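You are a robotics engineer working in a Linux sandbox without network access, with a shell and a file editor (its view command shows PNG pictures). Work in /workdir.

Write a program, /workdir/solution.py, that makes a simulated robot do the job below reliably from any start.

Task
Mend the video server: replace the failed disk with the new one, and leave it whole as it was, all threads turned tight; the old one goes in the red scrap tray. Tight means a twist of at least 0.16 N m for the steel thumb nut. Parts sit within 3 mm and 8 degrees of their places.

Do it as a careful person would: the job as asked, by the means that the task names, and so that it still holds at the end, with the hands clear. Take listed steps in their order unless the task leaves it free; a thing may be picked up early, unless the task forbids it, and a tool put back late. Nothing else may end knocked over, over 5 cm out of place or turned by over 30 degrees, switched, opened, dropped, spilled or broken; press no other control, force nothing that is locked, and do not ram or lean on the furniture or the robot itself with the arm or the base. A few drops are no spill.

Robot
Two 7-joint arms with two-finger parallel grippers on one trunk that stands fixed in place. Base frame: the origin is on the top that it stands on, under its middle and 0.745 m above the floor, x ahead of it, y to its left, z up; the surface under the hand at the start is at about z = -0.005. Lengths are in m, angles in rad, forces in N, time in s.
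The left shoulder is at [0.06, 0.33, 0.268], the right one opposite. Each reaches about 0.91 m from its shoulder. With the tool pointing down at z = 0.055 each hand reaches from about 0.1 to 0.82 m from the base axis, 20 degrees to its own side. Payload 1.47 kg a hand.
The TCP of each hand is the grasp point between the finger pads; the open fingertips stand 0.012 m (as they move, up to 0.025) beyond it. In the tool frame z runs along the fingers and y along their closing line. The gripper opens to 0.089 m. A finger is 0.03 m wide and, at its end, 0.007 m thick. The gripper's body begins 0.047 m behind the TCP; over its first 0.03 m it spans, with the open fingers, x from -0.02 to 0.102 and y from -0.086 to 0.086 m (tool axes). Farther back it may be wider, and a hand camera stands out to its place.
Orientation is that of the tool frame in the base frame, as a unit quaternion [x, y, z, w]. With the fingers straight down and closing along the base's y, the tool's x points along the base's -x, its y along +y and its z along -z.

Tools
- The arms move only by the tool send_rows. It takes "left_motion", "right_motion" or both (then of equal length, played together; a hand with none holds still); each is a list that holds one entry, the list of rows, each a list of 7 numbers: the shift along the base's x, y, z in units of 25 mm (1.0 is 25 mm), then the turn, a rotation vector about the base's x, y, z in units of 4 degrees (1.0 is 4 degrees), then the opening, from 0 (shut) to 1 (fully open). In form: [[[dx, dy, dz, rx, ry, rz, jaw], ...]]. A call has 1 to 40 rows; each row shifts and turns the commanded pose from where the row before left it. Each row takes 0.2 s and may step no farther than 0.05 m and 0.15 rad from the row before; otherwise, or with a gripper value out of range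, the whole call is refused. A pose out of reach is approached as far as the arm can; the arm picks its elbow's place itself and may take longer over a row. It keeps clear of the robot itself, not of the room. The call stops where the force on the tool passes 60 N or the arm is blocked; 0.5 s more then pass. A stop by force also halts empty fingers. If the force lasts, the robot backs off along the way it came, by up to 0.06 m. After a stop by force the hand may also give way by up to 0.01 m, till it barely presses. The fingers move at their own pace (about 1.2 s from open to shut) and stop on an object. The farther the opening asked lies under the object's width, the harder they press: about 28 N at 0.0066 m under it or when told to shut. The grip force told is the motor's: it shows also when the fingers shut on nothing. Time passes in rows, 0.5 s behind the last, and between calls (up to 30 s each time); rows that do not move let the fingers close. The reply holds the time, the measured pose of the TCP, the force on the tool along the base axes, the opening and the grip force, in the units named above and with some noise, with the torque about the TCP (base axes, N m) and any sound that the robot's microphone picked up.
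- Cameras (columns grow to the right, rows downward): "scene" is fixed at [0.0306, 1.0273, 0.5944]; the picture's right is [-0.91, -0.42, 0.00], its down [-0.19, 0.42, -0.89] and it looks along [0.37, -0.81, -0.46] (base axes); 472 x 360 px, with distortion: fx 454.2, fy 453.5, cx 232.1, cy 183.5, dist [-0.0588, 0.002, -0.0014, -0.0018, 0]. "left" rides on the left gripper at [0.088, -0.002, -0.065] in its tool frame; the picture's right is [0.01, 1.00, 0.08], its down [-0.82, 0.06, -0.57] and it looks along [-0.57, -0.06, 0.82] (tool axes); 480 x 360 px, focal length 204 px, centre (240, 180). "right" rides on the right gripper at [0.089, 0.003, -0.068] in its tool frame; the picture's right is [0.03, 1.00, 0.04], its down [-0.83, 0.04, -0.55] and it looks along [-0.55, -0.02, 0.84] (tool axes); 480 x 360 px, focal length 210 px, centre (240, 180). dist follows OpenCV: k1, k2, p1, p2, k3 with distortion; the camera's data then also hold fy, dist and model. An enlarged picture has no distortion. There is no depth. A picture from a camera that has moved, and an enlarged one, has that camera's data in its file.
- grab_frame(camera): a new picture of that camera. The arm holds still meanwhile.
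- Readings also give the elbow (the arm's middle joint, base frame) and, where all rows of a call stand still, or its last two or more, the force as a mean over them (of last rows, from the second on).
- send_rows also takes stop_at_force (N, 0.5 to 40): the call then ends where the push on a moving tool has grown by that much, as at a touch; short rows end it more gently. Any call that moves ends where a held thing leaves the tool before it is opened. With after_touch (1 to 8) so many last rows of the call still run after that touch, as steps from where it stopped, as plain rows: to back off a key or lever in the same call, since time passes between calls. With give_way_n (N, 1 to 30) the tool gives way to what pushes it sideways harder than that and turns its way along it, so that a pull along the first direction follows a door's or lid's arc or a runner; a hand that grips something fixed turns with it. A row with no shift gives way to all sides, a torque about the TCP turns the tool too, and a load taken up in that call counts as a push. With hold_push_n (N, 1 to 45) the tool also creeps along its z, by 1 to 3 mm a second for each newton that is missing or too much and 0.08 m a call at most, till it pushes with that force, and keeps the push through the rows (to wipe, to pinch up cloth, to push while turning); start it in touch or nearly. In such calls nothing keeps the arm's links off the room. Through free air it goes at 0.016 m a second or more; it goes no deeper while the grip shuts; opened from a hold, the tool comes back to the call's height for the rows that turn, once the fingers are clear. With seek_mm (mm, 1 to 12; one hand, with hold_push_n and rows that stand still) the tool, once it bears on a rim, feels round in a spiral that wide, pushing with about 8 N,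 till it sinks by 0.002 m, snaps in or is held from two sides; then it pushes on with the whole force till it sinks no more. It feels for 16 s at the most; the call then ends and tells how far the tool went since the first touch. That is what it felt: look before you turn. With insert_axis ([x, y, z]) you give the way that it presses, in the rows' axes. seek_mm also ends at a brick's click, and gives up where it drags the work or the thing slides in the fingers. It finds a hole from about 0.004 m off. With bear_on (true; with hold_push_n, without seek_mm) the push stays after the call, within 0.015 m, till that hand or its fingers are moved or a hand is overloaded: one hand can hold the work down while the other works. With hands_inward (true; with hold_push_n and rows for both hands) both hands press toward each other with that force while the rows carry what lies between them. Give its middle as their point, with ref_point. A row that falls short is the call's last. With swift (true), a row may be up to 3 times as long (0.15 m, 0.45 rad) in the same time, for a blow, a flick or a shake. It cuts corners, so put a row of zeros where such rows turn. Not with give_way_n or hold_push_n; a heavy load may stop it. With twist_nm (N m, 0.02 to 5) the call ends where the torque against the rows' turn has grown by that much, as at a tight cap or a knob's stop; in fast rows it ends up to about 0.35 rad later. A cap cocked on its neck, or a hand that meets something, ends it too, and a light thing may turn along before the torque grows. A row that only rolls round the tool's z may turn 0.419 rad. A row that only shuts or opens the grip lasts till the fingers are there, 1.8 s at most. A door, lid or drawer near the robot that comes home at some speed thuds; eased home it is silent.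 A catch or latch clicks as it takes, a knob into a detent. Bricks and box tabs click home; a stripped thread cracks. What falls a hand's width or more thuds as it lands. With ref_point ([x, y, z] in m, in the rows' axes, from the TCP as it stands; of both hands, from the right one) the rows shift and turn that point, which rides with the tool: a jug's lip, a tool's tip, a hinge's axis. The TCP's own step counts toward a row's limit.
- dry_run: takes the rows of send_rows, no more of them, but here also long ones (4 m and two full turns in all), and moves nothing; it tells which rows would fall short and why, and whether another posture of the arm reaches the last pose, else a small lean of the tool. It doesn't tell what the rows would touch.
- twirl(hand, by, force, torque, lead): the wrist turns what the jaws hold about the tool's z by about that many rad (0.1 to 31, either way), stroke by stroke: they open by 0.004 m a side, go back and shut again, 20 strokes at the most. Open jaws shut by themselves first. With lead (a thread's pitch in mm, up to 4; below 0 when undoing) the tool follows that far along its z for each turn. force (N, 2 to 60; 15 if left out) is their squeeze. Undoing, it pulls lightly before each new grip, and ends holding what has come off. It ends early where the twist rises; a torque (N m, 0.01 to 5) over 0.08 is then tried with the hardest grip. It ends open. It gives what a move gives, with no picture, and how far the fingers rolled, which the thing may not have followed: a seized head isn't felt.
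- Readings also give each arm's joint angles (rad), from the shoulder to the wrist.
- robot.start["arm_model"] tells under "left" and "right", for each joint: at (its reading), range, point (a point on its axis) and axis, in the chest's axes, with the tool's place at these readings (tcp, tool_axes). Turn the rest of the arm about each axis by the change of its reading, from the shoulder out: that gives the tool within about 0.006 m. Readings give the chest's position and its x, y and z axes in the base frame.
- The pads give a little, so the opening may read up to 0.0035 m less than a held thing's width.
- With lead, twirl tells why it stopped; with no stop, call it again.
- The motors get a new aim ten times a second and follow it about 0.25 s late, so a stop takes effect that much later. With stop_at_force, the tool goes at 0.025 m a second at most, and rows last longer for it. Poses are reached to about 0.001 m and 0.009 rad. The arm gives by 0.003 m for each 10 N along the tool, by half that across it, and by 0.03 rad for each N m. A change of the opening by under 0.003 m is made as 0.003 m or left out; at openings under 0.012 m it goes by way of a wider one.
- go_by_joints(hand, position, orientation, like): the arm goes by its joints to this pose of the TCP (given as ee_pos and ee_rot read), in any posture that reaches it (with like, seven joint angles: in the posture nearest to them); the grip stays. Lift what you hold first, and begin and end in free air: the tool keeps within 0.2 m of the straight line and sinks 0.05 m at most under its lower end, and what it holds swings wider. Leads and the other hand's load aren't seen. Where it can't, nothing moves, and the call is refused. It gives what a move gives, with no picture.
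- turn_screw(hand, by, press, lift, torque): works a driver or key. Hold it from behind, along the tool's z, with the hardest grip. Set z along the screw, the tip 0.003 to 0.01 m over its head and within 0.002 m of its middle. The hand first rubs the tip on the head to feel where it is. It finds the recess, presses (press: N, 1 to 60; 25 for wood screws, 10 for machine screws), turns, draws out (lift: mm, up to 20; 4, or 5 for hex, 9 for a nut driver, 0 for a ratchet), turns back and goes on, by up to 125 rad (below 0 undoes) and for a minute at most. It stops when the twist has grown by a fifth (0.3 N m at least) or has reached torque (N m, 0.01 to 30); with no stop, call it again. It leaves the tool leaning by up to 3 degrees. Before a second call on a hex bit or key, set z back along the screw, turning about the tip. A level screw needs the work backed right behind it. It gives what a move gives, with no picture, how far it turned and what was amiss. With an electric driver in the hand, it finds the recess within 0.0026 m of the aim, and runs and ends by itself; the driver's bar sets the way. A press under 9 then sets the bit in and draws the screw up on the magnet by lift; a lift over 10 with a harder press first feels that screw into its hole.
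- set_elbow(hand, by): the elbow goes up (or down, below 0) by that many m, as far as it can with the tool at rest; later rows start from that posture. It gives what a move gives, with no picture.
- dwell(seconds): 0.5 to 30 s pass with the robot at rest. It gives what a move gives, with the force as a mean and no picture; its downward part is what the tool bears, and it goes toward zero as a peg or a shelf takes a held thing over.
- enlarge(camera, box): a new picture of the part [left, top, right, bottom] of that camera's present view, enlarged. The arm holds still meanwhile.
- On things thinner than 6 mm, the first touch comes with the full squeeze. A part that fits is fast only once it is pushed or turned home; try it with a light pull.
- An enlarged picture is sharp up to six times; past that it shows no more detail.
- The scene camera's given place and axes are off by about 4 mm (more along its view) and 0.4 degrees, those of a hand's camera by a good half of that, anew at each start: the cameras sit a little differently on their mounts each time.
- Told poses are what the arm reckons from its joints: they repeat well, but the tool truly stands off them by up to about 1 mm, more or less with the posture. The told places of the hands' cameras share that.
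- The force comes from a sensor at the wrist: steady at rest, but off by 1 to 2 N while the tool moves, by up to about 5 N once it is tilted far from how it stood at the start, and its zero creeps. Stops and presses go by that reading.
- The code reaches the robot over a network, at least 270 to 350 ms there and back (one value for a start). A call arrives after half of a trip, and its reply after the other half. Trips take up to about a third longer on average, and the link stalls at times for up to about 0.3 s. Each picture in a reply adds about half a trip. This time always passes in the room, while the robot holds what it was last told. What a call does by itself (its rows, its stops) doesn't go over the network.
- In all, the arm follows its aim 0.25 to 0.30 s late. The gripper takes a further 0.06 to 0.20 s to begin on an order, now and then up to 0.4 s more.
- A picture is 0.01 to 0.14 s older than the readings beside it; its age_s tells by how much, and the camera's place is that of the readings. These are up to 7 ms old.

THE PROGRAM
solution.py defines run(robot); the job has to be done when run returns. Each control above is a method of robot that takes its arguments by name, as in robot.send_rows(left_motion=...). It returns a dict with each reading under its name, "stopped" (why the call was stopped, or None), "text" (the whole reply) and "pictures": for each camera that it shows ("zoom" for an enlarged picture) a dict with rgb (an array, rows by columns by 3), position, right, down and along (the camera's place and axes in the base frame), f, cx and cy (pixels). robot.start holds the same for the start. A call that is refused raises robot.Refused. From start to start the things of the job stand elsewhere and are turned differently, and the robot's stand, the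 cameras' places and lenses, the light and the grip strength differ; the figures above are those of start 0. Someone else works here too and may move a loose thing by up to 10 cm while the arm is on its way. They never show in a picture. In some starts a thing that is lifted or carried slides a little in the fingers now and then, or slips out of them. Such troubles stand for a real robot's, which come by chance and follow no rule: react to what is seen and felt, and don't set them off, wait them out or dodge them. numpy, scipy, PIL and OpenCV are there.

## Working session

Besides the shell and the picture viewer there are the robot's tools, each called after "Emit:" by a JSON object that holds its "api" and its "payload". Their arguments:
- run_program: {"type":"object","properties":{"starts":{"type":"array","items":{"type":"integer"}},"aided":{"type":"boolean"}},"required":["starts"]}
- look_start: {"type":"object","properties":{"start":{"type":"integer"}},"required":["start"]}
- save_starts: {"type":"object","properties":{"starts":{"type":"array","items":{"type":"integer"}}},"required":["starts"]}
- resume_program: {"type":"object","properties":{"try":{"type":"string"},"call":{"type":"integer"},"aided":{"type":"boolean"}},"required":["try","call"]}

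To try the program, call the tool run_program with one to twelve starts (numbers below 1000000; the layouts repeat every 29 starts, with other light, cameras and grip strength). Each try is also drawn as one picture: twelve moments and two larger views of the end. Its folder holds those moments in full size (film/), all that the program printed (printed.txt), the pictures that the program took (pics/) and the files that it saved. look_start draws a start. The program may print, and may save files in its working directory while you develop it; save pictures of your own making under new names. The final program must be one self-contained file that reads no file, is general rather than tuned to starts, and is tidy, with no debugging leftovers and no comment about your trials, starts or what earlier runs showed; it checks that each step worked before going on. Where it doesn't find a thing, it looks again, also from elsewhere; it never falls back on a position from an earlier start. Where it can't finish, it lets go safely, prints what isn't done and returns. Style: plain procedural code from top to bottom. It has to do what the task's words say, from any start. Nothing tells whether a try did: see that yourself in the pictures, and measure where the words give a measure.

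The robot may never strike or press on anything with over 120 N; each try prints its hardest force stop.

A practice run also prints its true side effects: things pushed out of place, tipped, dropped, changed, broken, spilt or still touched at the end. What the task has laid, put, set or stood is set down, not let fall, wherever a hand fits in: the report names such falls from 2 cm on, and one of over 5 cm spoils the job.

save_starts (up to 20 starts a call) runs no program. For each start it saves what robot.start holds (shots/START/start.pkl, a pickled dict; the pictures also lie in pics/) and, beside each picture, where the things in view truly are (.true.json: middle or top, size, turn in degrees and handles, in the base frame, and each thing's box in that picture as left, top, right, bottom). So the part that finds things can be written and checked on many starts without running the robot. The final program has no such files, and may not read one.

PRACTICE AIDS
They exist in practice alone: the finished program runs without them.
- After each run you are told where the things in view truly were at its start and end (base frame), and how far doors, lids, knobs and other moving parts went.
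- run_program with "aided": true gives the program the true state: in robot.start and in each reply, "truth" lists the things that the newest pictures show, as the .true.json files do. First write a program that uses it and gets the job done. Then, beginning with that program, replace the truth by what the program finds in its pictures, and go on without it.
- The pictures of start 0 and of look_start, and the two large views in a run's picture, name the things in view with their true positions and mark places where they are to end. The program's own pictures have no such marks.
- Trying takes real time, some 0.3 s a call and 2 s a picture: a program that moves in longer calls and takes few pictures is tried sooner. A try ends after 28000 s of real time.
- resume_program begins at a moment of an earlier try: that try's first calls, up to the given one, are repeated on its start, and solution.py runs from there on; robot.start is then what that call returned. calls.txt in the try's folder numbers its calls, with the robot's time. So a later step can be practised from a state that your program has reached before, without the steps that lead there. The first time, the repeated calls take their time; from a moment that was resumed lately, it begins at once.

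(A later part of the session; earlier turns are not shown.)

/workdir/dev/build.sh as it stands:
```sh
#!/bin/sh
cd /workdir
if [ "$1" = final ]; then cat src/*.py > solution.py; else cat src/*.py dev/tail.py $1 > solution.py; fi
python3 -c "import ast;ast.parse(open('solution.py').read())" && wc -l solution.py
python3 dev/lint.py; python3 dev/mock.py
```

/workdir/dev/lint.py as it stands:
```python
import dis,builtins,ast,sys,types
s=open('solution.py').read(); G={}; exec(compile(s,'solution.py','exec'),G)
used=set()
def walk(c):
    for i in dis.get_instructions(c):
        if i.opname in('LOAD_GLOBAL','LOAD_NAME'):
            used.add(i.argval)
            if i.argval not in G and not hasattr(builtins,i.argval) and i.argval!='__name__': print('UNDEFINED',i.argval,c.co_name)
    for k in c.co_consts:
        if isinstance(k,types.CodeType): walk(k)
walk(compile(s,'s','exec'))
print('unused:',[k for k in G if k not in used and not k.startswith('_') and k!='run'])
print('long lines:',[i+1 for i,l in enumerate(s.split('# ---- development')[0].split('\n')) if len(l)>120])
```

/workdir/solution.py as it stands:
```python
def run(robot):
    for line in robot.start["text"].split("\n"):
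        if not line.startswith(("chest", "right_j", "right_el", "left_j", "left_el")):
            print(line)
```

```bash
cd /workdir && python3 - <<'E'
import re
def d(p):
    L=[l.split() for l in open(p)]
    t=[0]+[float(l[1]) for l in L]
    return [(l[3][0],t[i+1]-t[i]) for i,l in enumerate(L)]
a=d('runs/029_start1009/calls.txt'); b=d('runs/030_start1009/calls.txt')
log={}
for l in open('runs/030_start1009/log.txt'):
    s=l.split()
    if s[2]=='M': log[int(s[0])]=' '.join(s[3:])[:125]
for i in range(138):
    if a[i][0]=='s' or b[i][0]=='s': print(i+1,'%s%.1f'%a[i],'%s%.1f'%b[i],log.get(i+1,''))
E
```

```text
1 s1.1 s1.1 l move<duck (308.0,86.8,365.1) (0.0,0.0,0.0) F(0.0,0.2,-0.3) T0.01 w88.8
2 s7.7 s7.7 l move<travel (320.3,480.3,330.1) (269.9,-0.3,0.2) F(-0.1,-0.1,0.0) T-0.01 w88.8
3 s1.1 s1.1 r move<duck (359.1,-155.0,365.0) (360.0,0.0,0.0) F(0.2,0.0,-0.1) T0.00 w88.8
4 s2.1 s2.1 r move<travel (334.8,49.9,365.2) (359.1,-0.0,-0.2) F(0.1,-0.3,0.0) T0.00 w88.8
6 s3.4 s3.6 r move<travel (337.6,-42.5,255.1) (350.8,0.2,-0.1) F(0.2,-0.1,0.1) T-0.01 w50.1
8 s4.3 s4.3 r move<travel (338.3,-42.3,254.3) (226.0,0.0,-0.1) F(0.1,-0.1,-0.1) T0.00 w50.1
10 s4.3 s4.2 r move<travel (327.1,16.8,255.1) (101.0,0.1,0.1) F(0.3,-0.2,0.0) T0.00 w50.1
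12 s1.5 s1.6 r move<travel (338.5,-42.3,255.4) (101.2,-0.0,0.2) F(-0.1,0.2,-0.1) T-0.01 w50.1
14 s2.1 s2.1 r move<travel (338.6,-42.2,255.1) (101.1,0.1,0.1) F(0.0,0.1,-0.1) T0.00 w0.0
15 s1.7 s1.7 r lower<travel (338.7,-42.3,249.2) (101.2,0.1,0.1) F(0.1,0.1,0.1) T0.00 w0.0
16 s4.1 s4.1 r lower<land (339.0,-42.1,225.7) (101.1,0.1,0.1) F(-0.2,-0.4,0.9) T0.00 w0.0 STOP 16
17 s1.0 s1.1 r land<feel_level (339.0,-42.1,225.6) (101.2,0.1,0.1) F(-0.2,-0.5,2.5) T0.01 w0.0
18 s1.1 s1.1 r move<rise (338.5,-41.8,245.8) (101.1,0.1,0.1) F(0.1,0.0,0.0) T0.00 w0.0
19 s1.0 s1.1 r move<rise (339.4,-42.3,255.4) (101.1,0.1,0.1) F(0.0,0.0,-0.1) T0.00 w0.0
20 s1.3 s1.2 r move<travel (371.5,-9.2,255.0) (101.1,0.1,0.2) F(0.1,0.1,-0.1) T0.00 w0.0
21 s2.5 s2.6 r lower<travel (371.4,-9.4,223.2) (101.1,0.1,0.1) F(0.1,0.2,0.0) T0.00 w0.0
22 s2.8 s2.9 r lower<land (371.2,-9.4,209.6) (101.1,0.1,0.1) F(-0.2,-0.2,1.1) T0.01 w0.0 STOP 11
23 s1.1 s1.1 r land<feel_level (371.3,-9.3,209.5) (101.2,0.1,0.1) F(0.0,0.1,2.4) T0.00 w0.0
24 s1.1 s1.1 r move<rise (370.6,-10.0,230.4) (101.1,0.1,0.1) F(0.0,0.0,0.0) T0.00 w0.0
25 s1.1 s1.1 r move<rise (371.3,-9.7,254.1) (101.2,0.1,0.1) F(0.1,0.1,0.1) T0.00 w0.0
26 s3.5 s3.4 r move<travel (320.6,-339.8,329.8) (90.0,0.0,0.0) F(0.1,0.2,0.2) T0.00 w0.0
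27 s7.5 s7.5 l move<travel (344.4,50.8,364.8) (10.0,-0.1,0.2) F(-0.1,-0.3,0.2) T-0.01 w88.8
29 s2.8 s3.0 l move<travel (348.9,145.6,255.3) (22.3,-0.0,0.2) F(-0.2,-0.1,0.1) T0.01 w50.1
31 s4.3 s4.3 l move<travel (349.9,145.5,255.0) (147.4,-0.4,0.1) F(-0.1,-0.1,0.4) T0.00 w50.1
33 s4.3 s4.2 l move<travel (352.4,85.7,254.8) (272.4,0.0,0.0) F(-0.1,-0.1,0.3) T0.00 w50.1
35 s1.4 s1.5 l move<travel (349.6,145.6,254.8) (272.8,-0.3,0.2) F(0.0,0.1,0.2) T0.00 w50.1
37 s1.8 s1.8 l move<travel (351.5,145.0,255.1) (272.8,-0.2,0.1) F(-0.1,-0.2,0.3) T0.00 w0.0
38 s1.8 s1.8 l lower<travel (352.0,145.1,243.7) (272.8,-0.2,-0.0) F(0.0,-0.2,0.4) T0.01 w0.0
39 s3.2 s3.3 l lower<land (352.1,145.0,226.1) (272.8,-0.2,-0.0) F(-0.3,-0.1,0.9) T0.01 w0.0 STOP 13
40 s1.2 s1.0 l land<feel_level (352.2,145.0,226.0) (272.8,-0.1,0.1) F(-0.3,0.1,2.9) T0.00 w0.0
41 s1.1 s1.2 l move<rise (352.1,145.4,246.2) (272.8,-0.2,0.2) F(0.1,0.0,0.1) T0.01 w0.0
42 s1.3 s1.1 l move<rise (352.3,145.5,254.7) (272.8,-0.2,0.2) F(-0.1,-0.2,0.3) T0.00 w0.0
43 s1.3 s1.4 l move<travel (379.6,108.2,254.6) (272.8,-0.1,-0.1) F(0.0,-0.2,0.2) T0.01 w0.0
44 s2.6 s2.5 l lower<travel (379.7,108.0,224.2) (272.8,-0.2,-0.0) F(0.1,-0.3,0.5) T-0.01 w0.0
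45 s2.8 s2.9 l lower<land (379.5,108.3,210.1) (272.8,-0.2,0.2) F(-0.1,-0.3,1.0) T0.00 w0.0 STOP 10
46 s1.1 s1.1 l land<feel_level (379.5,108.3,210.0) (272.8,-0.1,0.1) F(-0.6,-0.1,2.9) T0.02 w0.0
47 s1.0 s1.0 l move<rise (379.2,108.4,230.9) (272.8,-0.2,0.2) F(-0.1,-0.6,0.5) T0.00 w0.0
48 s1.1 s1.1 l move<rise (379.2,107.8,255.1) (272.8,-0.2,0.2) F(-0.2,-0.5,0.1) T-0.01 w0.0
49 s5.7 s5.7 l move<travel (341.3,22.1,287.6) (86.0,-0.4,0.1) F(0.1,0.0,0.3) T0.00 w88.8
51 s2.7 s2.7 l move<travel (407.0,169.1,254.9) (22.1,-0.2,0.2) F(-0.1,0.0,0.5) T0.00 w50.1
53 s1.7 s1.5 l move<travel (350.8,146.1,254.6) (22.3,-0.4,0.3) F(-0.3,-0.2,0.2) T0.00 w50.1
55 s1.6 s1.6 l move<travel (352.1,144.8,255.0) (22.3,-0.2,0.3) F(0.0,-0.2,0.3) T0.01 w36.0
56 s2.8 s2.8 l lower<travel (351.8,144.8,218.0) (22.3,-0.2,0.3) F(-0.3,-0.4,0.3) T0.00 w36.0
57 s1.7 s1.5 l set_jaw<grasp (351.8,145.0,218.2) (22.3,-0.2,0.3) F(-1.9,1.6,2.2) T0.08 w24.0
58 s3.1 s3.1 l stroke<unscrew_nut (351.5,144.8,218.8) (272.8,-0.3,0.3) F(1.0,-0.5,0.4) T-0.01 w24.0
59 s7.0 s7.0 l stroke<unscrew_nut (351.7,144.1,218.6) (272.9,-0.2,-0.1) F(-6.1,-1.7,2.2) T0.00 w23.1
60 s7.3 s7.5 l stroke<unscrew_nut (351.5,145.8,218.4) (273.0,-0.2,0.1) F(-0.5,2.8,1.7) T-0.02 w24.0
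61 s7.0 s7.1 l stroke<unscrew_nut (351.5,145.4,218.3) (272.9,-0.2,0.1) F(0.6,-0.3,0.7) T-0.02 w24.0
62 s7.3 s7.3 l stroke<unscrew_nut (351.5,145.5,218.8) (273.0,-0.3,-0.0) F(-0.2,-0.1,1.2) T0.02 w23.1
63 s7.1 s7.3 l stroke<unscrew_nut (351.4,145.6,218.2) (272.9,-0.2,0.2) F(0.6,-0.3,0.6) T-0.02 w23.7
64 s7.1 s7.0 l stroke<unscrew_nut (351.5,145.4,218.7) (272.9,-0.2,0.1) F(0.3,-0.2,0.7) T-0.01 w23.7
65 s7.2 s7.3 l stroke<unscrew_nut (351.5,144.9,218.0) (273.1,-0.3,0.2) F(-1.6,-2.5,0.4) T0.00 w23.1
66 s7.3 s1.4 l lifts_free<unscrew_nut (351.5,144.9,218.0) (273.2,-0.3,-0.0) F(-0.5,-0.6,0.4) T0.03 w23.1 STOP 2
67 s2.5 s1.1 l unscrew_nut<take_nut_off (351.5,145.0,218.0) (273.0,-0.4,0.1) F(0.1,-3.0,0.4) T0.02 w23.1
68 s1.2 s7.0 l stroke<unscrew_nut (351.3,145.1,218.4) (273.2,-0.2,0.2) F(0.0,-0.5,0.6) T0.01 w23.7
69 s1.9 s2.5 l lifts_free<unscrew_nut (351.7,145.3,230.8) (273.0,-0.2,0.2) F(0.2,-0.4,-0.1) T0.01 w23.7
70 s11.3 s1.3 l move<rise (351.5,145.3,254.8) (273.0,-0.2,0.1) F(0.1,-0.3,0.0) T0.01 w23.7
71 s2.2 s1.8 l move<travel (375.4,246.4,254.8) (266.7,-0.1,0.2) F(0.1,-0.4,-0.1) T0.00 w23.7
72 s1.1 s11.4 l lower<land (375.3,246.4,33.8) (266.7,0.0,0.2) F(0.5,-0.2,0.0) T0.01 w23.7
73 s2.3 s2.4 l lower<land (375.4,245.8,25.3) (266.7,-0.1,0.2) F(-0.4,-1.4,1.8) T0.03 w23.7 STOP 8
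74 s2.6 s1.1 l land<set_down (375.6,246.1,24.9) (266.8,0.0,0.0) F(-4.8,0.2,10.5) T0.04 w23.7
75 s5.5 s2.3 l set_jaw<let_go (375.6,246.1,25.0) (266.8,0.0,0.0) F(0.2,-0.3,0.5) T0.00 w35.7
76 e0.3 s2.5 l move<rise (375.1,246.6,255.6) (266.6,-0.1,0.1) F(0.4,-0.1,0.4) T0.00 w35.7
77 s3.3 s5.4 l move<travel (342.9,21.1,287.6) (86.3,-0.6,0.1) F(0.4,-0.4,0.5) T0.01 w88.5
79 s1.5 s3.3 l move<travel (399.4,-40.6,255.7) (1.9,-0.2,0.2) F(0.4,-0.5,0.6) T0.01 w50.4
81 s1.7 s1.5 l move<travel (339.4,-41.5,254.8) (2.1,-0.3,0.2) F(0.4,-0.6,0.5) T0.00 w50.4
82 s2.7 e0.3 
83 s1.7 s1.6 l move<travel (339.7,-42.8,254.9) (2.1,-0.2,0.2) F(0.5,-0.6,0.4) T0.01 w36.3
84 s3.3 s2.9 l lower<travel (340.0,-42.5,216.9) (2.1,-0.2,0.2) F(0.4,-0.5,0.6) T0.01 w36.3
85 s7.8 s1.6 l set_jaw<grasp (340.1,-42.5,216.9) (2.1,-0.2,0.1) F(0.2,-1.6,1.2) T-0.06 w24.0
86 s7.0 s3.1 l stroke<unscrew_nut (339.0,-42.9,217.5) (252.0,-0.3,0.2) F(-2.6,-1.3,0.7) T-0.01 w24.0
87 s7.3 s7.5 l stroke<unscrew_nut (339.3,-42.2,217.9) (252.2,-0.3,0.1) F(0.1,-0.6,0.6) T-0.01 w24.0
88 s7.3 s7.1 l stroke<unscrew_nut (339.4,-42.1,217.7) (252.2,-0.3,0.1) F(0.2,-0.4,0.5) T0.01 w23.1
89 s7.3 s7.3 l stroke<unscrew_nut (339.3,-42.1,217.6) (252.2,-0.3,0.2) F(-0.3,-0.3,0.5) T0.02 w23.7
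90 s7.0 s7.1 l stroke<unscrew_nut (339.3,-42.2,217.7) (251.9,-0.4,0.1) F(0.1,-0.3,0.6) T0.01 w23.7
91 s6.9 s7.2 l stroke<unscrew_nut (339.3,-42.3,217.6) (252.2,-0.2,0.1) F(0.0,-0.6,0.7) T0.01 w23.1
92 s7.3 s7.1 l stroke<unscrew_nut (339.4,-42.1,218.0) (252.0,-0.3,0.1) F(-0.3,-0.6,0.9) T0.02 w23.7
93 s2.4 s7.3 l stroke<unscrew_nut (339.4,-42.2,217.7) (252.3,-0.2,0.0) F(0.0,2.2,1.5) T0.01 w23.7
94 s1.3 s7.3 l stroke<unscrew_nut (339.1,-41.8,217.6) (252.2,-0.0,0.3) F(0.6,-0.6,0.8) T0.01 w23.1
95 s3.4 s7.1 l stroke<unscrew_nut (339.0,-42.5,217.2) (252.0,-0.2,0.4) F(0.4,-0.3,0.5) T0.02 w23.7
96 s11.3 s2.4 l lifts_free<unscrew_nut (338.6,-41.8,229.5) (251.8,-0.2,0.4) F(0.2,-0.4,-0.1) T0.01 w23.7
97 s2.4 s1.3 l move<rise (338.8,-41.9,255.2) (251.8,-0.2,0.3) F(0.1,-0.5,-0.2) T0.02 w23.7
98 s1.1 s3.5 l move<travel (314.8,247.0,254.8) (266.5,-0.1,0.2) F(0.2,-0.8,0.1) T0.02 w23.7
99 s1.4 s11.3 l lower<land (315.6,246.6,33.4) (266.5,-0.1,0.2) F(0.2,-0.3,0.4) T0.02 w23.7
100 s2.5 s2.5 l lower<land (315.5,246.2,25.5) (266.4,-0.1,0.2) F(-0.1,-0.4,1.3) T0.01 w23.7 STOP 8
101 s5.5 s1.0 l land<set_down (315.5,246.1,25.4) (266.5,0.0,0.2) F(-0.9,-0.2,3.6) T0.02 w23.7
102 e0.4 s1.4 l set_jaw<let_go (315.8,246.2,24.6) (266.4,0.0,0.2) F(1.4,-0.2,1.8) T-0.01 w36.0
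103 s1.8 s2.4 l move<rise (315.4,246.8,254.7) (266.5,0.0,0.2) F(0.1,-0.4,0.2) T0.02 w36.3
104 s2.9 s5.5 l move<travel (343.6,21.3,287.7) (86.5,-0.2,0.4) F(-0.1,-0.4,0.6) T0.01 w88.8
105 s1.6 e0.3 
106 s2.8 s1.9 l move<travel (345.1,41.7,255.3) (86.5,0.0,0.2) F(-0.2,-0.5,0.7) T0.01 w36.3
107 s1.4 s2.9 l lower<travel (344.6,41.5,213.3) (86.5,-0.2,0.3) F(0.2,-0.2,0.5) T0.01 w36.3
108 s1.0 s1.9 l set_jaw<grasp (344.7,41.5,213.5) (86.5,0.0,0.2) F(0.3,-0.3,0.6) T-0.01 w14.1
109 s3.7 s2.9 l lifts_free<pick_up_lid (344.8,41.6,228.6) (86.5,0.0,0.2) F(0.1,-0.4,-1.3) T0.01 w14.1
110 s11.1 s1.2 l move<rise (344.7,41.5,254.7) (86.5,0.0,0.3) F(0.2,-0.2,-1.2) T0.02 w14.1
111 s1.6 s3.7 l move<travel (344.6,375.9,255.3) (89.8,-0.3,0.0) F(-0.2,-0.1,-1.2) T0.01 w14.1
112 s1.1 s11.1 l lower<land (345.3,375.9,38.0) (89.8,-0.3,0.0) F(0.4,-0.2,-0.8) T0.02 w14.1
113 s1.5 s2.6 l lower<land (344.8,375.7,28.6) (89.8,-0.1,0.1) F(-1.7,0.2,3.0) T-0.12 w14.1 STOP 9
114 s2.4 s1.0 l land<set_down (345.2,375.8,28.5) (89.8,-0.2,0.0) F(-0.1,-0.9,1.9) T-0.01 w14.1
115 s5.5 s1.5 l set_jaw<let_go (345.4,375.9,27.7) (89.8,-0.2,0.0) F(1.2,-0.2,1.8) T0.02 w35.1
116 s6.3 s2.5 l move<rise (344.8,376.1,254.7) (89.8,-0.2,-0.1) F(0.0,0.0,0.2) T0.00 w35.7
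117 e0.3 s5.5 l move<travel (319.7,479.8,330.4) (270.5,-0.2,0.3) F(0.4,-0.4,0.5) T0.01 w35.7
118 e0.6 s6.2 r move<travel (347.0,81.1,287.8) (266.4,-0.0,-0.2) F(0.7,-0.3,0.0) T0.00 w88.8
119 s3.7 e0.3 
121 s3.6 s3.1 r move<travel (334.9,-268.0,365.1) (317.9,-0.1,0.0) F(0.7,0.0,0.1) T0.00 w88.8
123 e0.6 s2.8 r move<travel (346.3,81.9,287.8) (266.3,-0.5,0.0) F(0.7,-0.4,0.0) T0.01 w88.8
124 s4.2 e0.3 
125 s2.5 e0.6 
126 s3.6 s3.6 r move<travel (344.3,32.6,254.9) (176.0,0.0,0.0) F(0.5,-0.2,0.1) T0.00 w0.0
127 s1.1 s2.4 r lower<travel (344.1,32.7,226.2) (176.2,0.0,0.0) F(0.8,-0.1,0.0) T0.00 w0.0
128 s1.1 s3.8 r lower<land (344.0,32.5,205.8) (176.2,0.0,0.0) F(0.4,-0.6,0.8) T-0.01 w0.0 STOP 15
129 s1.6 s1.2 r land<feel_level (344.2,32.6,205.8) (176.2,0.0,0.0) F(0.3,-0.7,2.4) T0.00 w0.0
130 s2.9 s1.0 r move<rise (343.5,32.6,225.8) (176.2,0.0,0.0) F(0.6,-0.4,-0.3) T-0.01 w0.0
131 s1.7 s1.7 r move<travel (343.7,32.6,226.2) (176.2,0.0,0.0) F(0.7,-0.4,-0.3) T0.00 w21.9
132 s1.1 s2.9 r lower<travel (343.9,32.6,186.1) (176.2,0.0,0.0) F(0.4,-0.4,-0.3) T0.00 w21.9
133 s1.0 s1.4 r set_jaw<grasp (344.0,33.4,186.2) (176.2,-0.0,-0.1) F(1.3,2.0,-0.2) T0.01 w12.0
134 s1.1 s1.1 r strain<scrap_failed_disk (344.0,33.4,186.2) (176.2,-0.0,-0.1) F(2.7,2.6,-5.0) T0.03 w12.0
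135 s1.1 s1.1 r strain<scrap_failed_disk (344.0,33.4,186.2) (176.2,-0.0,-0.1) F(2.5,5.0,-10.3) T0.00 w12.0
136 s1.0 s1.0 r strain<scrap_failed_disk (344.0,33.4,186.2) (176.3,0.0,0.1) F(2.0,2.8,-14.1) T0.00 w12.0
137 s1.1 s1.1 r strain<scrap_failed_disk (344.0,33.5,186.2) (176.3,0.0,0.2) F(3.7,5.4,-19.5) T0.02 w12.0
138 s1.1 s1.1 r strain<scrap_failed_disk (344.0,33.6,186.3) (176.2,0.0,0.5) F(3.2,3.0,-22.7) T0.04 w12.0
```

Emit:
{"api": "resume_program", "payload": {"try": "029_start1009", "call": 111}}

```text
start 1009: the program ran to its end; ended at 334 s after 0 calls; force stops 1, the hardest at 60 N; side effects: nvr lid is still touched; picture: runs/034_start1009/film.png
truly, at the start (base frame, m): server lid middle [0.345, 0.051, 0.2], turned -94.0 degrees; new disk middle [0.333, -0.138, 0.087], turned 86.0 degrees; steel thumb nut middle [0.352, 0.145, 0.199], turned -94.0 degrees; steel thumb nut middle [0.339, -0.043, 0.199], turned -94.0 degrees; red scrap tray top [0.337, -0.286, 0.007], turned 76.0 degrees; video server middle [0.345, 0.051, 0.102], turned -94.0 degrees; green kitting board middle [0.53, 0.039, 0.732], turned -94.0 degrees; red scrap tray middle [0.337, -0.286, 0.021], turned 76.0 degrees; terminal block middle [0.446, 0.282, 0.745], turned -94.0 degrees; terminal block middle [0.448, 0.319, 0.745], turned -94.0 degrees; grey kitting board middle [0.345, 0.051, 0.018], turned -94.0 degrees; terminal block middle [0.451, 0.356, 0.745], turned -94.0 degrees
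truly, at the end (base frame, m): server lid middle [0.346, 0.386, 0.017], turned -90.0 degrees; server disk middle [0.349, 0.105, 0.099], turned -94.0 degrees; server disk middle [0.346, 0.069, 0.099], turned -94.0 degrees; new disk middle [0.333, -0.138, 0.087], turned 86.0 degrees; server disk middle [0.342, -0.003, 0.099], turned -94.0 degrees; steel thumb nut middle [0.375, 0.247, 0.011], turned -10.0 degrees; steel thumb nut middle [0.316, 0.245, 0.011], turned 12.0 degrees; failed disk middle [0.344, 0.033, 0.099], turned -94.0 degrees; red scrap tray top [0.337, -0.286, 0.007], turned 76.0 degrees; server leaflet middle [0.655, 0.347, 0.125], turned -96.0 degrees; red scrap tray middle [0.337, -0.286, 0.021], turned 76.0 degrees; video server middle [0.345, 0.051, 0.102], turned -94.0 degrees; grey kitting board middle [0.345, 0.051, 0.018], turned -94.0 degrees; teal t-shirt middle [0.49, -0.565, 0.038], its own corners (two of the hem, then the upper outer ends) [[0.481, -0.694, -0.001], [0.468, -0.552, -0.002], [0.61, -0.673, -0.002], [0.424, -0.637, -0.002]], the middle of its top edge [0.53, -0.435, 0.001], 13% lying open; grey tote middle [0.51, -0.566, 0.041], turned -4.0 degrees
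time_s: 334.3
left_ee_pos: [0.3458, 0.3756, 0.0386]
left_ee_rot: [-0.707, 0.708, -0.001, 0.002]
left_wrist_force: [0.1, -0.1, -1.2]
left_ft_torque: [-0.02, -0.02, 0.0]
left_grip_width: 0.0141
left_grip_force: 28.2
right_ee_pos: [0.3204, -0.3393, 0.332]
right_ee_rot: [0.708, -0.707, 0.001, 0.0]
right_wrist_force: [0.8, -0.4, 0.2]
right_ft_torque: [0.07, 0.13, 0.0]
right_grip_width: 0.0
right_grip_force: 22.9
left joints allow a turn about the tool's z of: [2.094, -4.887]
stops so far: 1, the hardest at 60 N
stopped in row 4 (left hand): the force on the tool changed by as much as was asked; the commanded pose now lies on the row's line, as far along as the tool got
```

```bash
cd /workdir && grep -l "passed its limit" runs/*/log.txt; grep -h -B2 -A2 "passed its limit" runs/02[0-8]*/log.txt | cut -c1-420 | head -60
```

```text
runs/021_start18/log.txt
runs/021_start7/log.txt
runs/025_start31/log.txt
runs/026_start29/log.txt
runs/026_start34/log.txt
126  329 V whole_nut_edges (609.4,641.6,5.5) d(4.2,-2.4,0.0) (11.5,0.0,180.0) (0.26,0.24) 0.0s
126  329 R sight_loose_nut (619.0,647.9,3.6) (-146.4,45.0,0.0) tilt 45 to -146
127  338 M l move<travel (607.1,640.3,260.6) (218.5,0.0,-0.1) F(-1.4,-0.3,-0.6) T0.06 w0.0 stopped in row 15 (left hand): the force on the tool passed its limit at 60 N (the reading
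127  338 X TROUBLE the left hand did not get where it was sent
128  345 M l move<travel (270.0,158.1,288.8) (20.7,0.1,0.2) F(-0.2,0.3,0.3) T-0.01 w88.7 
--
102  244 V whole_nut_edges (672.5,119.2,5.5) d(-3.8,5.7,0.0) (-139.6,0.0,-180.0) (0.37,0.20) 0.0s
102  244 R sight_loose_nut (685.6,114.1,3.6) (-9.5,45.0,0.0) tilt 45 to -10
103  250 M l move<travel (661.1,119.8,256.8) (166.3,2.4,0.4) F(0.9,0.1,-0.9) T0.01 w0.0 stopped in row 15 (left hand): the force on the tool passed its limit at 80 N (the reading
103  250 X TROUBLE the left hand did not get where it was sent
104  255 M l move<travel (295.9,-14.5,290.4) (2.5,-0.7,0.3) F(0.5,0.0,-0.4) T0.01 w88.8 
--
224  584 V lid_edges (325.8,113.9,224.8) d(-0.7,-0.3,-1.2) (3.3,0.1,-0.3) (0.52,0.44,0.33,0.31) 0.1s
225  586 M l move<bring (328.0,104.8,237.4) (93.2,-0.2,0.6) F(-0.1,-0.1,-0.7) T0.02 w14.0 
226  589 M l lower<land (328.3,104.5,217.7) (93.3,0.1,0.1) F(-3.3,-0.3,-0.4) T0.09 w14.0 stopped in row 10 (left hand): the force on the tool passed its limit at 60 N (the reading
227  590 M l land<put_lid_on (328.3,104.5,217.4) (93.3,0.1,0.1) F(-4.3,0.3,1.4) T0.14 w14.0 
228  593 M l set_jaw<let_go (328.2,104.4,217.2) (93.3,0.2,0.0) F(-0.1,-0.5,0.0) T0.03 w36.3 
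--
105  310 M l move<travel (357.3,88.6,255.3) (107.4,-0.1,0.1) F(0.2,-0.1,-0.1) T0.00 w35.6 
106  312 M l lower<travel (357.0,88.4,216.8) (107.4,-0.1,0.2) F(0.1,-0.1,0.0) T-0.01 w35.6 
107  314 M l set_jaw<grasp (357.0,88.4,217.1) (107.1,-0.1,0.1) F(0.3,0.0,1.0) T-0.07 w14.0 stopped in row 1 (left hand): the force on the tool passed its limit at 60 N (the readings
108  317 M l lifts_free<pick_up_lid (357.0,88.7,232.1) (107.4,-0.1,0.2) F(0.1,-0.1,-2.1) T-0.01 w14.0 
109  318 M l move<rise (356.7,88.8,255.2) (107.4,-0.1,0.2) F(0.1,0.1,-2.1) T-0.01 w14.0 
--
195  528 M l move<bring (389.1,113.3,237.8) (87.2,-0.7,-0.1) F(-0.4,0.4,-2.2) T0.01 w14.0 
196  531 M l lower<land (388.3,113.3,216.8) (87.0,-0.7,0.3) F(0.1,0.4,-2.0) T-0.24 w14.0 STOP 11
197  532 M l land<put_lid_on (388.5,111.9,217.2) (86.3,-0.8,-0.3) F(-7.0,0.3,-1.8) T-0.34 w14.0 stopped in row 1 (left hand): the force on the tool passed its limit at 60 N (the readings
198  534 M l set_jaw<let_go (388.3,112.0,217.3) (86.3,-0.7,-0.3) F(-0.3,0.2,-0.2) T0.01 w35.6 
199  536 M l move<rise (391.1,112.4,256.5) (86.8,-0.5,-0.8) F(-0.2,0.3,0.3) T0.01 w35.6 
```

Emit:
{"api": "resume_program", "payload": {"try": "029_start1009", "call": 105}}

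```text
start 1009: the program ran to its end; ended at 313 s after 0 calls; force stops 1, the hardest at 60 N; side effects: nvr lid is still touched; picture: runs/035_start1009/film.png
truly, at the start (base frame, m): server lid middle [0.345, 0.051, 0.2], turned -94.0 degrees; new disk middle [0.333, -0.138, 0.087], turned 86.0 degrees; steel thumb nut middle [0.352, 0.145, 0.199], turned -94.0 degrees; steel thumb nut middle [0.339, -0.043, 0.199], turned -94.0 degrees; red scrap tray top [0.337, -0.286, 0.007], turned 76.0 degrees; video server middle [0.345, 0.051, 0.102], turned -94.0 degrees; green kitting board middle [0.53, 0.039, 0.732], turned -94.0 degrees; red scrap tray middle [0.337, -0.286, 0.021], turned 76.0 degrees; terminal block middle [0.446, 0.282, 0.745], turned -94.0 degrees; terminal block middle [0.448, 0.319, 0.745], turned -94.0 degrees; grey kitting board middle [0.345, 0.051, 0.018], turned -94.0 degrees; terminal block middle [0.451, 0.356, 0.745], turned -94.0 degrees
truly, at the end (base frame, m): server lid middle [0.346, 0.051, 0.2], turned -94.0 degrees; new disk middle [0.333, -0.138, 0.087], turned 86.0 degrees; steel thumb nut middle [0.375, 0.247, 0.011], turned -10.0 degrees; steel thumb nut middle [0.316, 0.245, 0.011], turned 12.0 degrees; red scrap tray top [0.337, -0.286, 0.007], turned 76.0 degrees; video server middle [0.345, 0.051, 0.102], turned -94.0 degrees; grey kitting board middle [0.345, 0.051, 0.018], turned -94.0 degrees; red scrap tray middle [0.337, -0.286, 0.021], turned 76.0 degrees; teal t-shirt middle [0.49, -0.565, 0.038], its own corners (two of the hem, then the upper outer ends) [[0.481, -0.694, -0.001], [0.468, -0.552, -0.002], [0.61, -0.673, -0.002], [0.424, -0.637, -0.002]], the middle of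 its top edge [0.53, -0.435, 0.001], 13% lying open; grey tote middle [0.51, -0.566, 0.041], turned -4.0 degrees
time_s: 312.7
left_ee_pos: [0.3458, 0.0406, 0.2172]
left_ee_rot: [-0.685, 0.729, 0.002, 0.001]
left_wrist_force: [-3.0, -0.3, 0.3]
left_mean force: [0.45, 0.26, 2.09]
left_ft_torque: [0.14, 0.0, -0.24]
left_grip_width: 0.0141
left_grip_force: 28.1
right_ee_pos: [0.3204, -0.3395, 0.3319]
right_ee_rot: [0.708, -0.706, 0.001, 0.0]
right_wrist_force: [0.6, -0.2, 0.1]
right_mean force: [0.53, -0.24, 0.21]
right_ft_torque: [0.04, 0.09, 0.01]
right_grip_width: 0.0
right_grip_force: 22.6
left joints allow a turn about the tool's z of: [2.269, -4.014]
stops so far: 1, the hardest at 60 N
stopped in row 1 (left hand): the force on the tool passed its limit at 60 N (the readings are from after the stop); the commanded pose is now the measured one
```

```bash
cd /workdir && sh dev/build.sh final && md5sum solution.py old/solution_final_029.py
```

```text
1154 solution.py
unused: []
long lines: []
mock: 220 calls 561s: The server is mended.
mock faults ok
68eba63aa5421603a0014e6719b1a8cb  solution.py
68eba63aa5421603a0014e6719b1a8cb  old/solution_final_029.py
```

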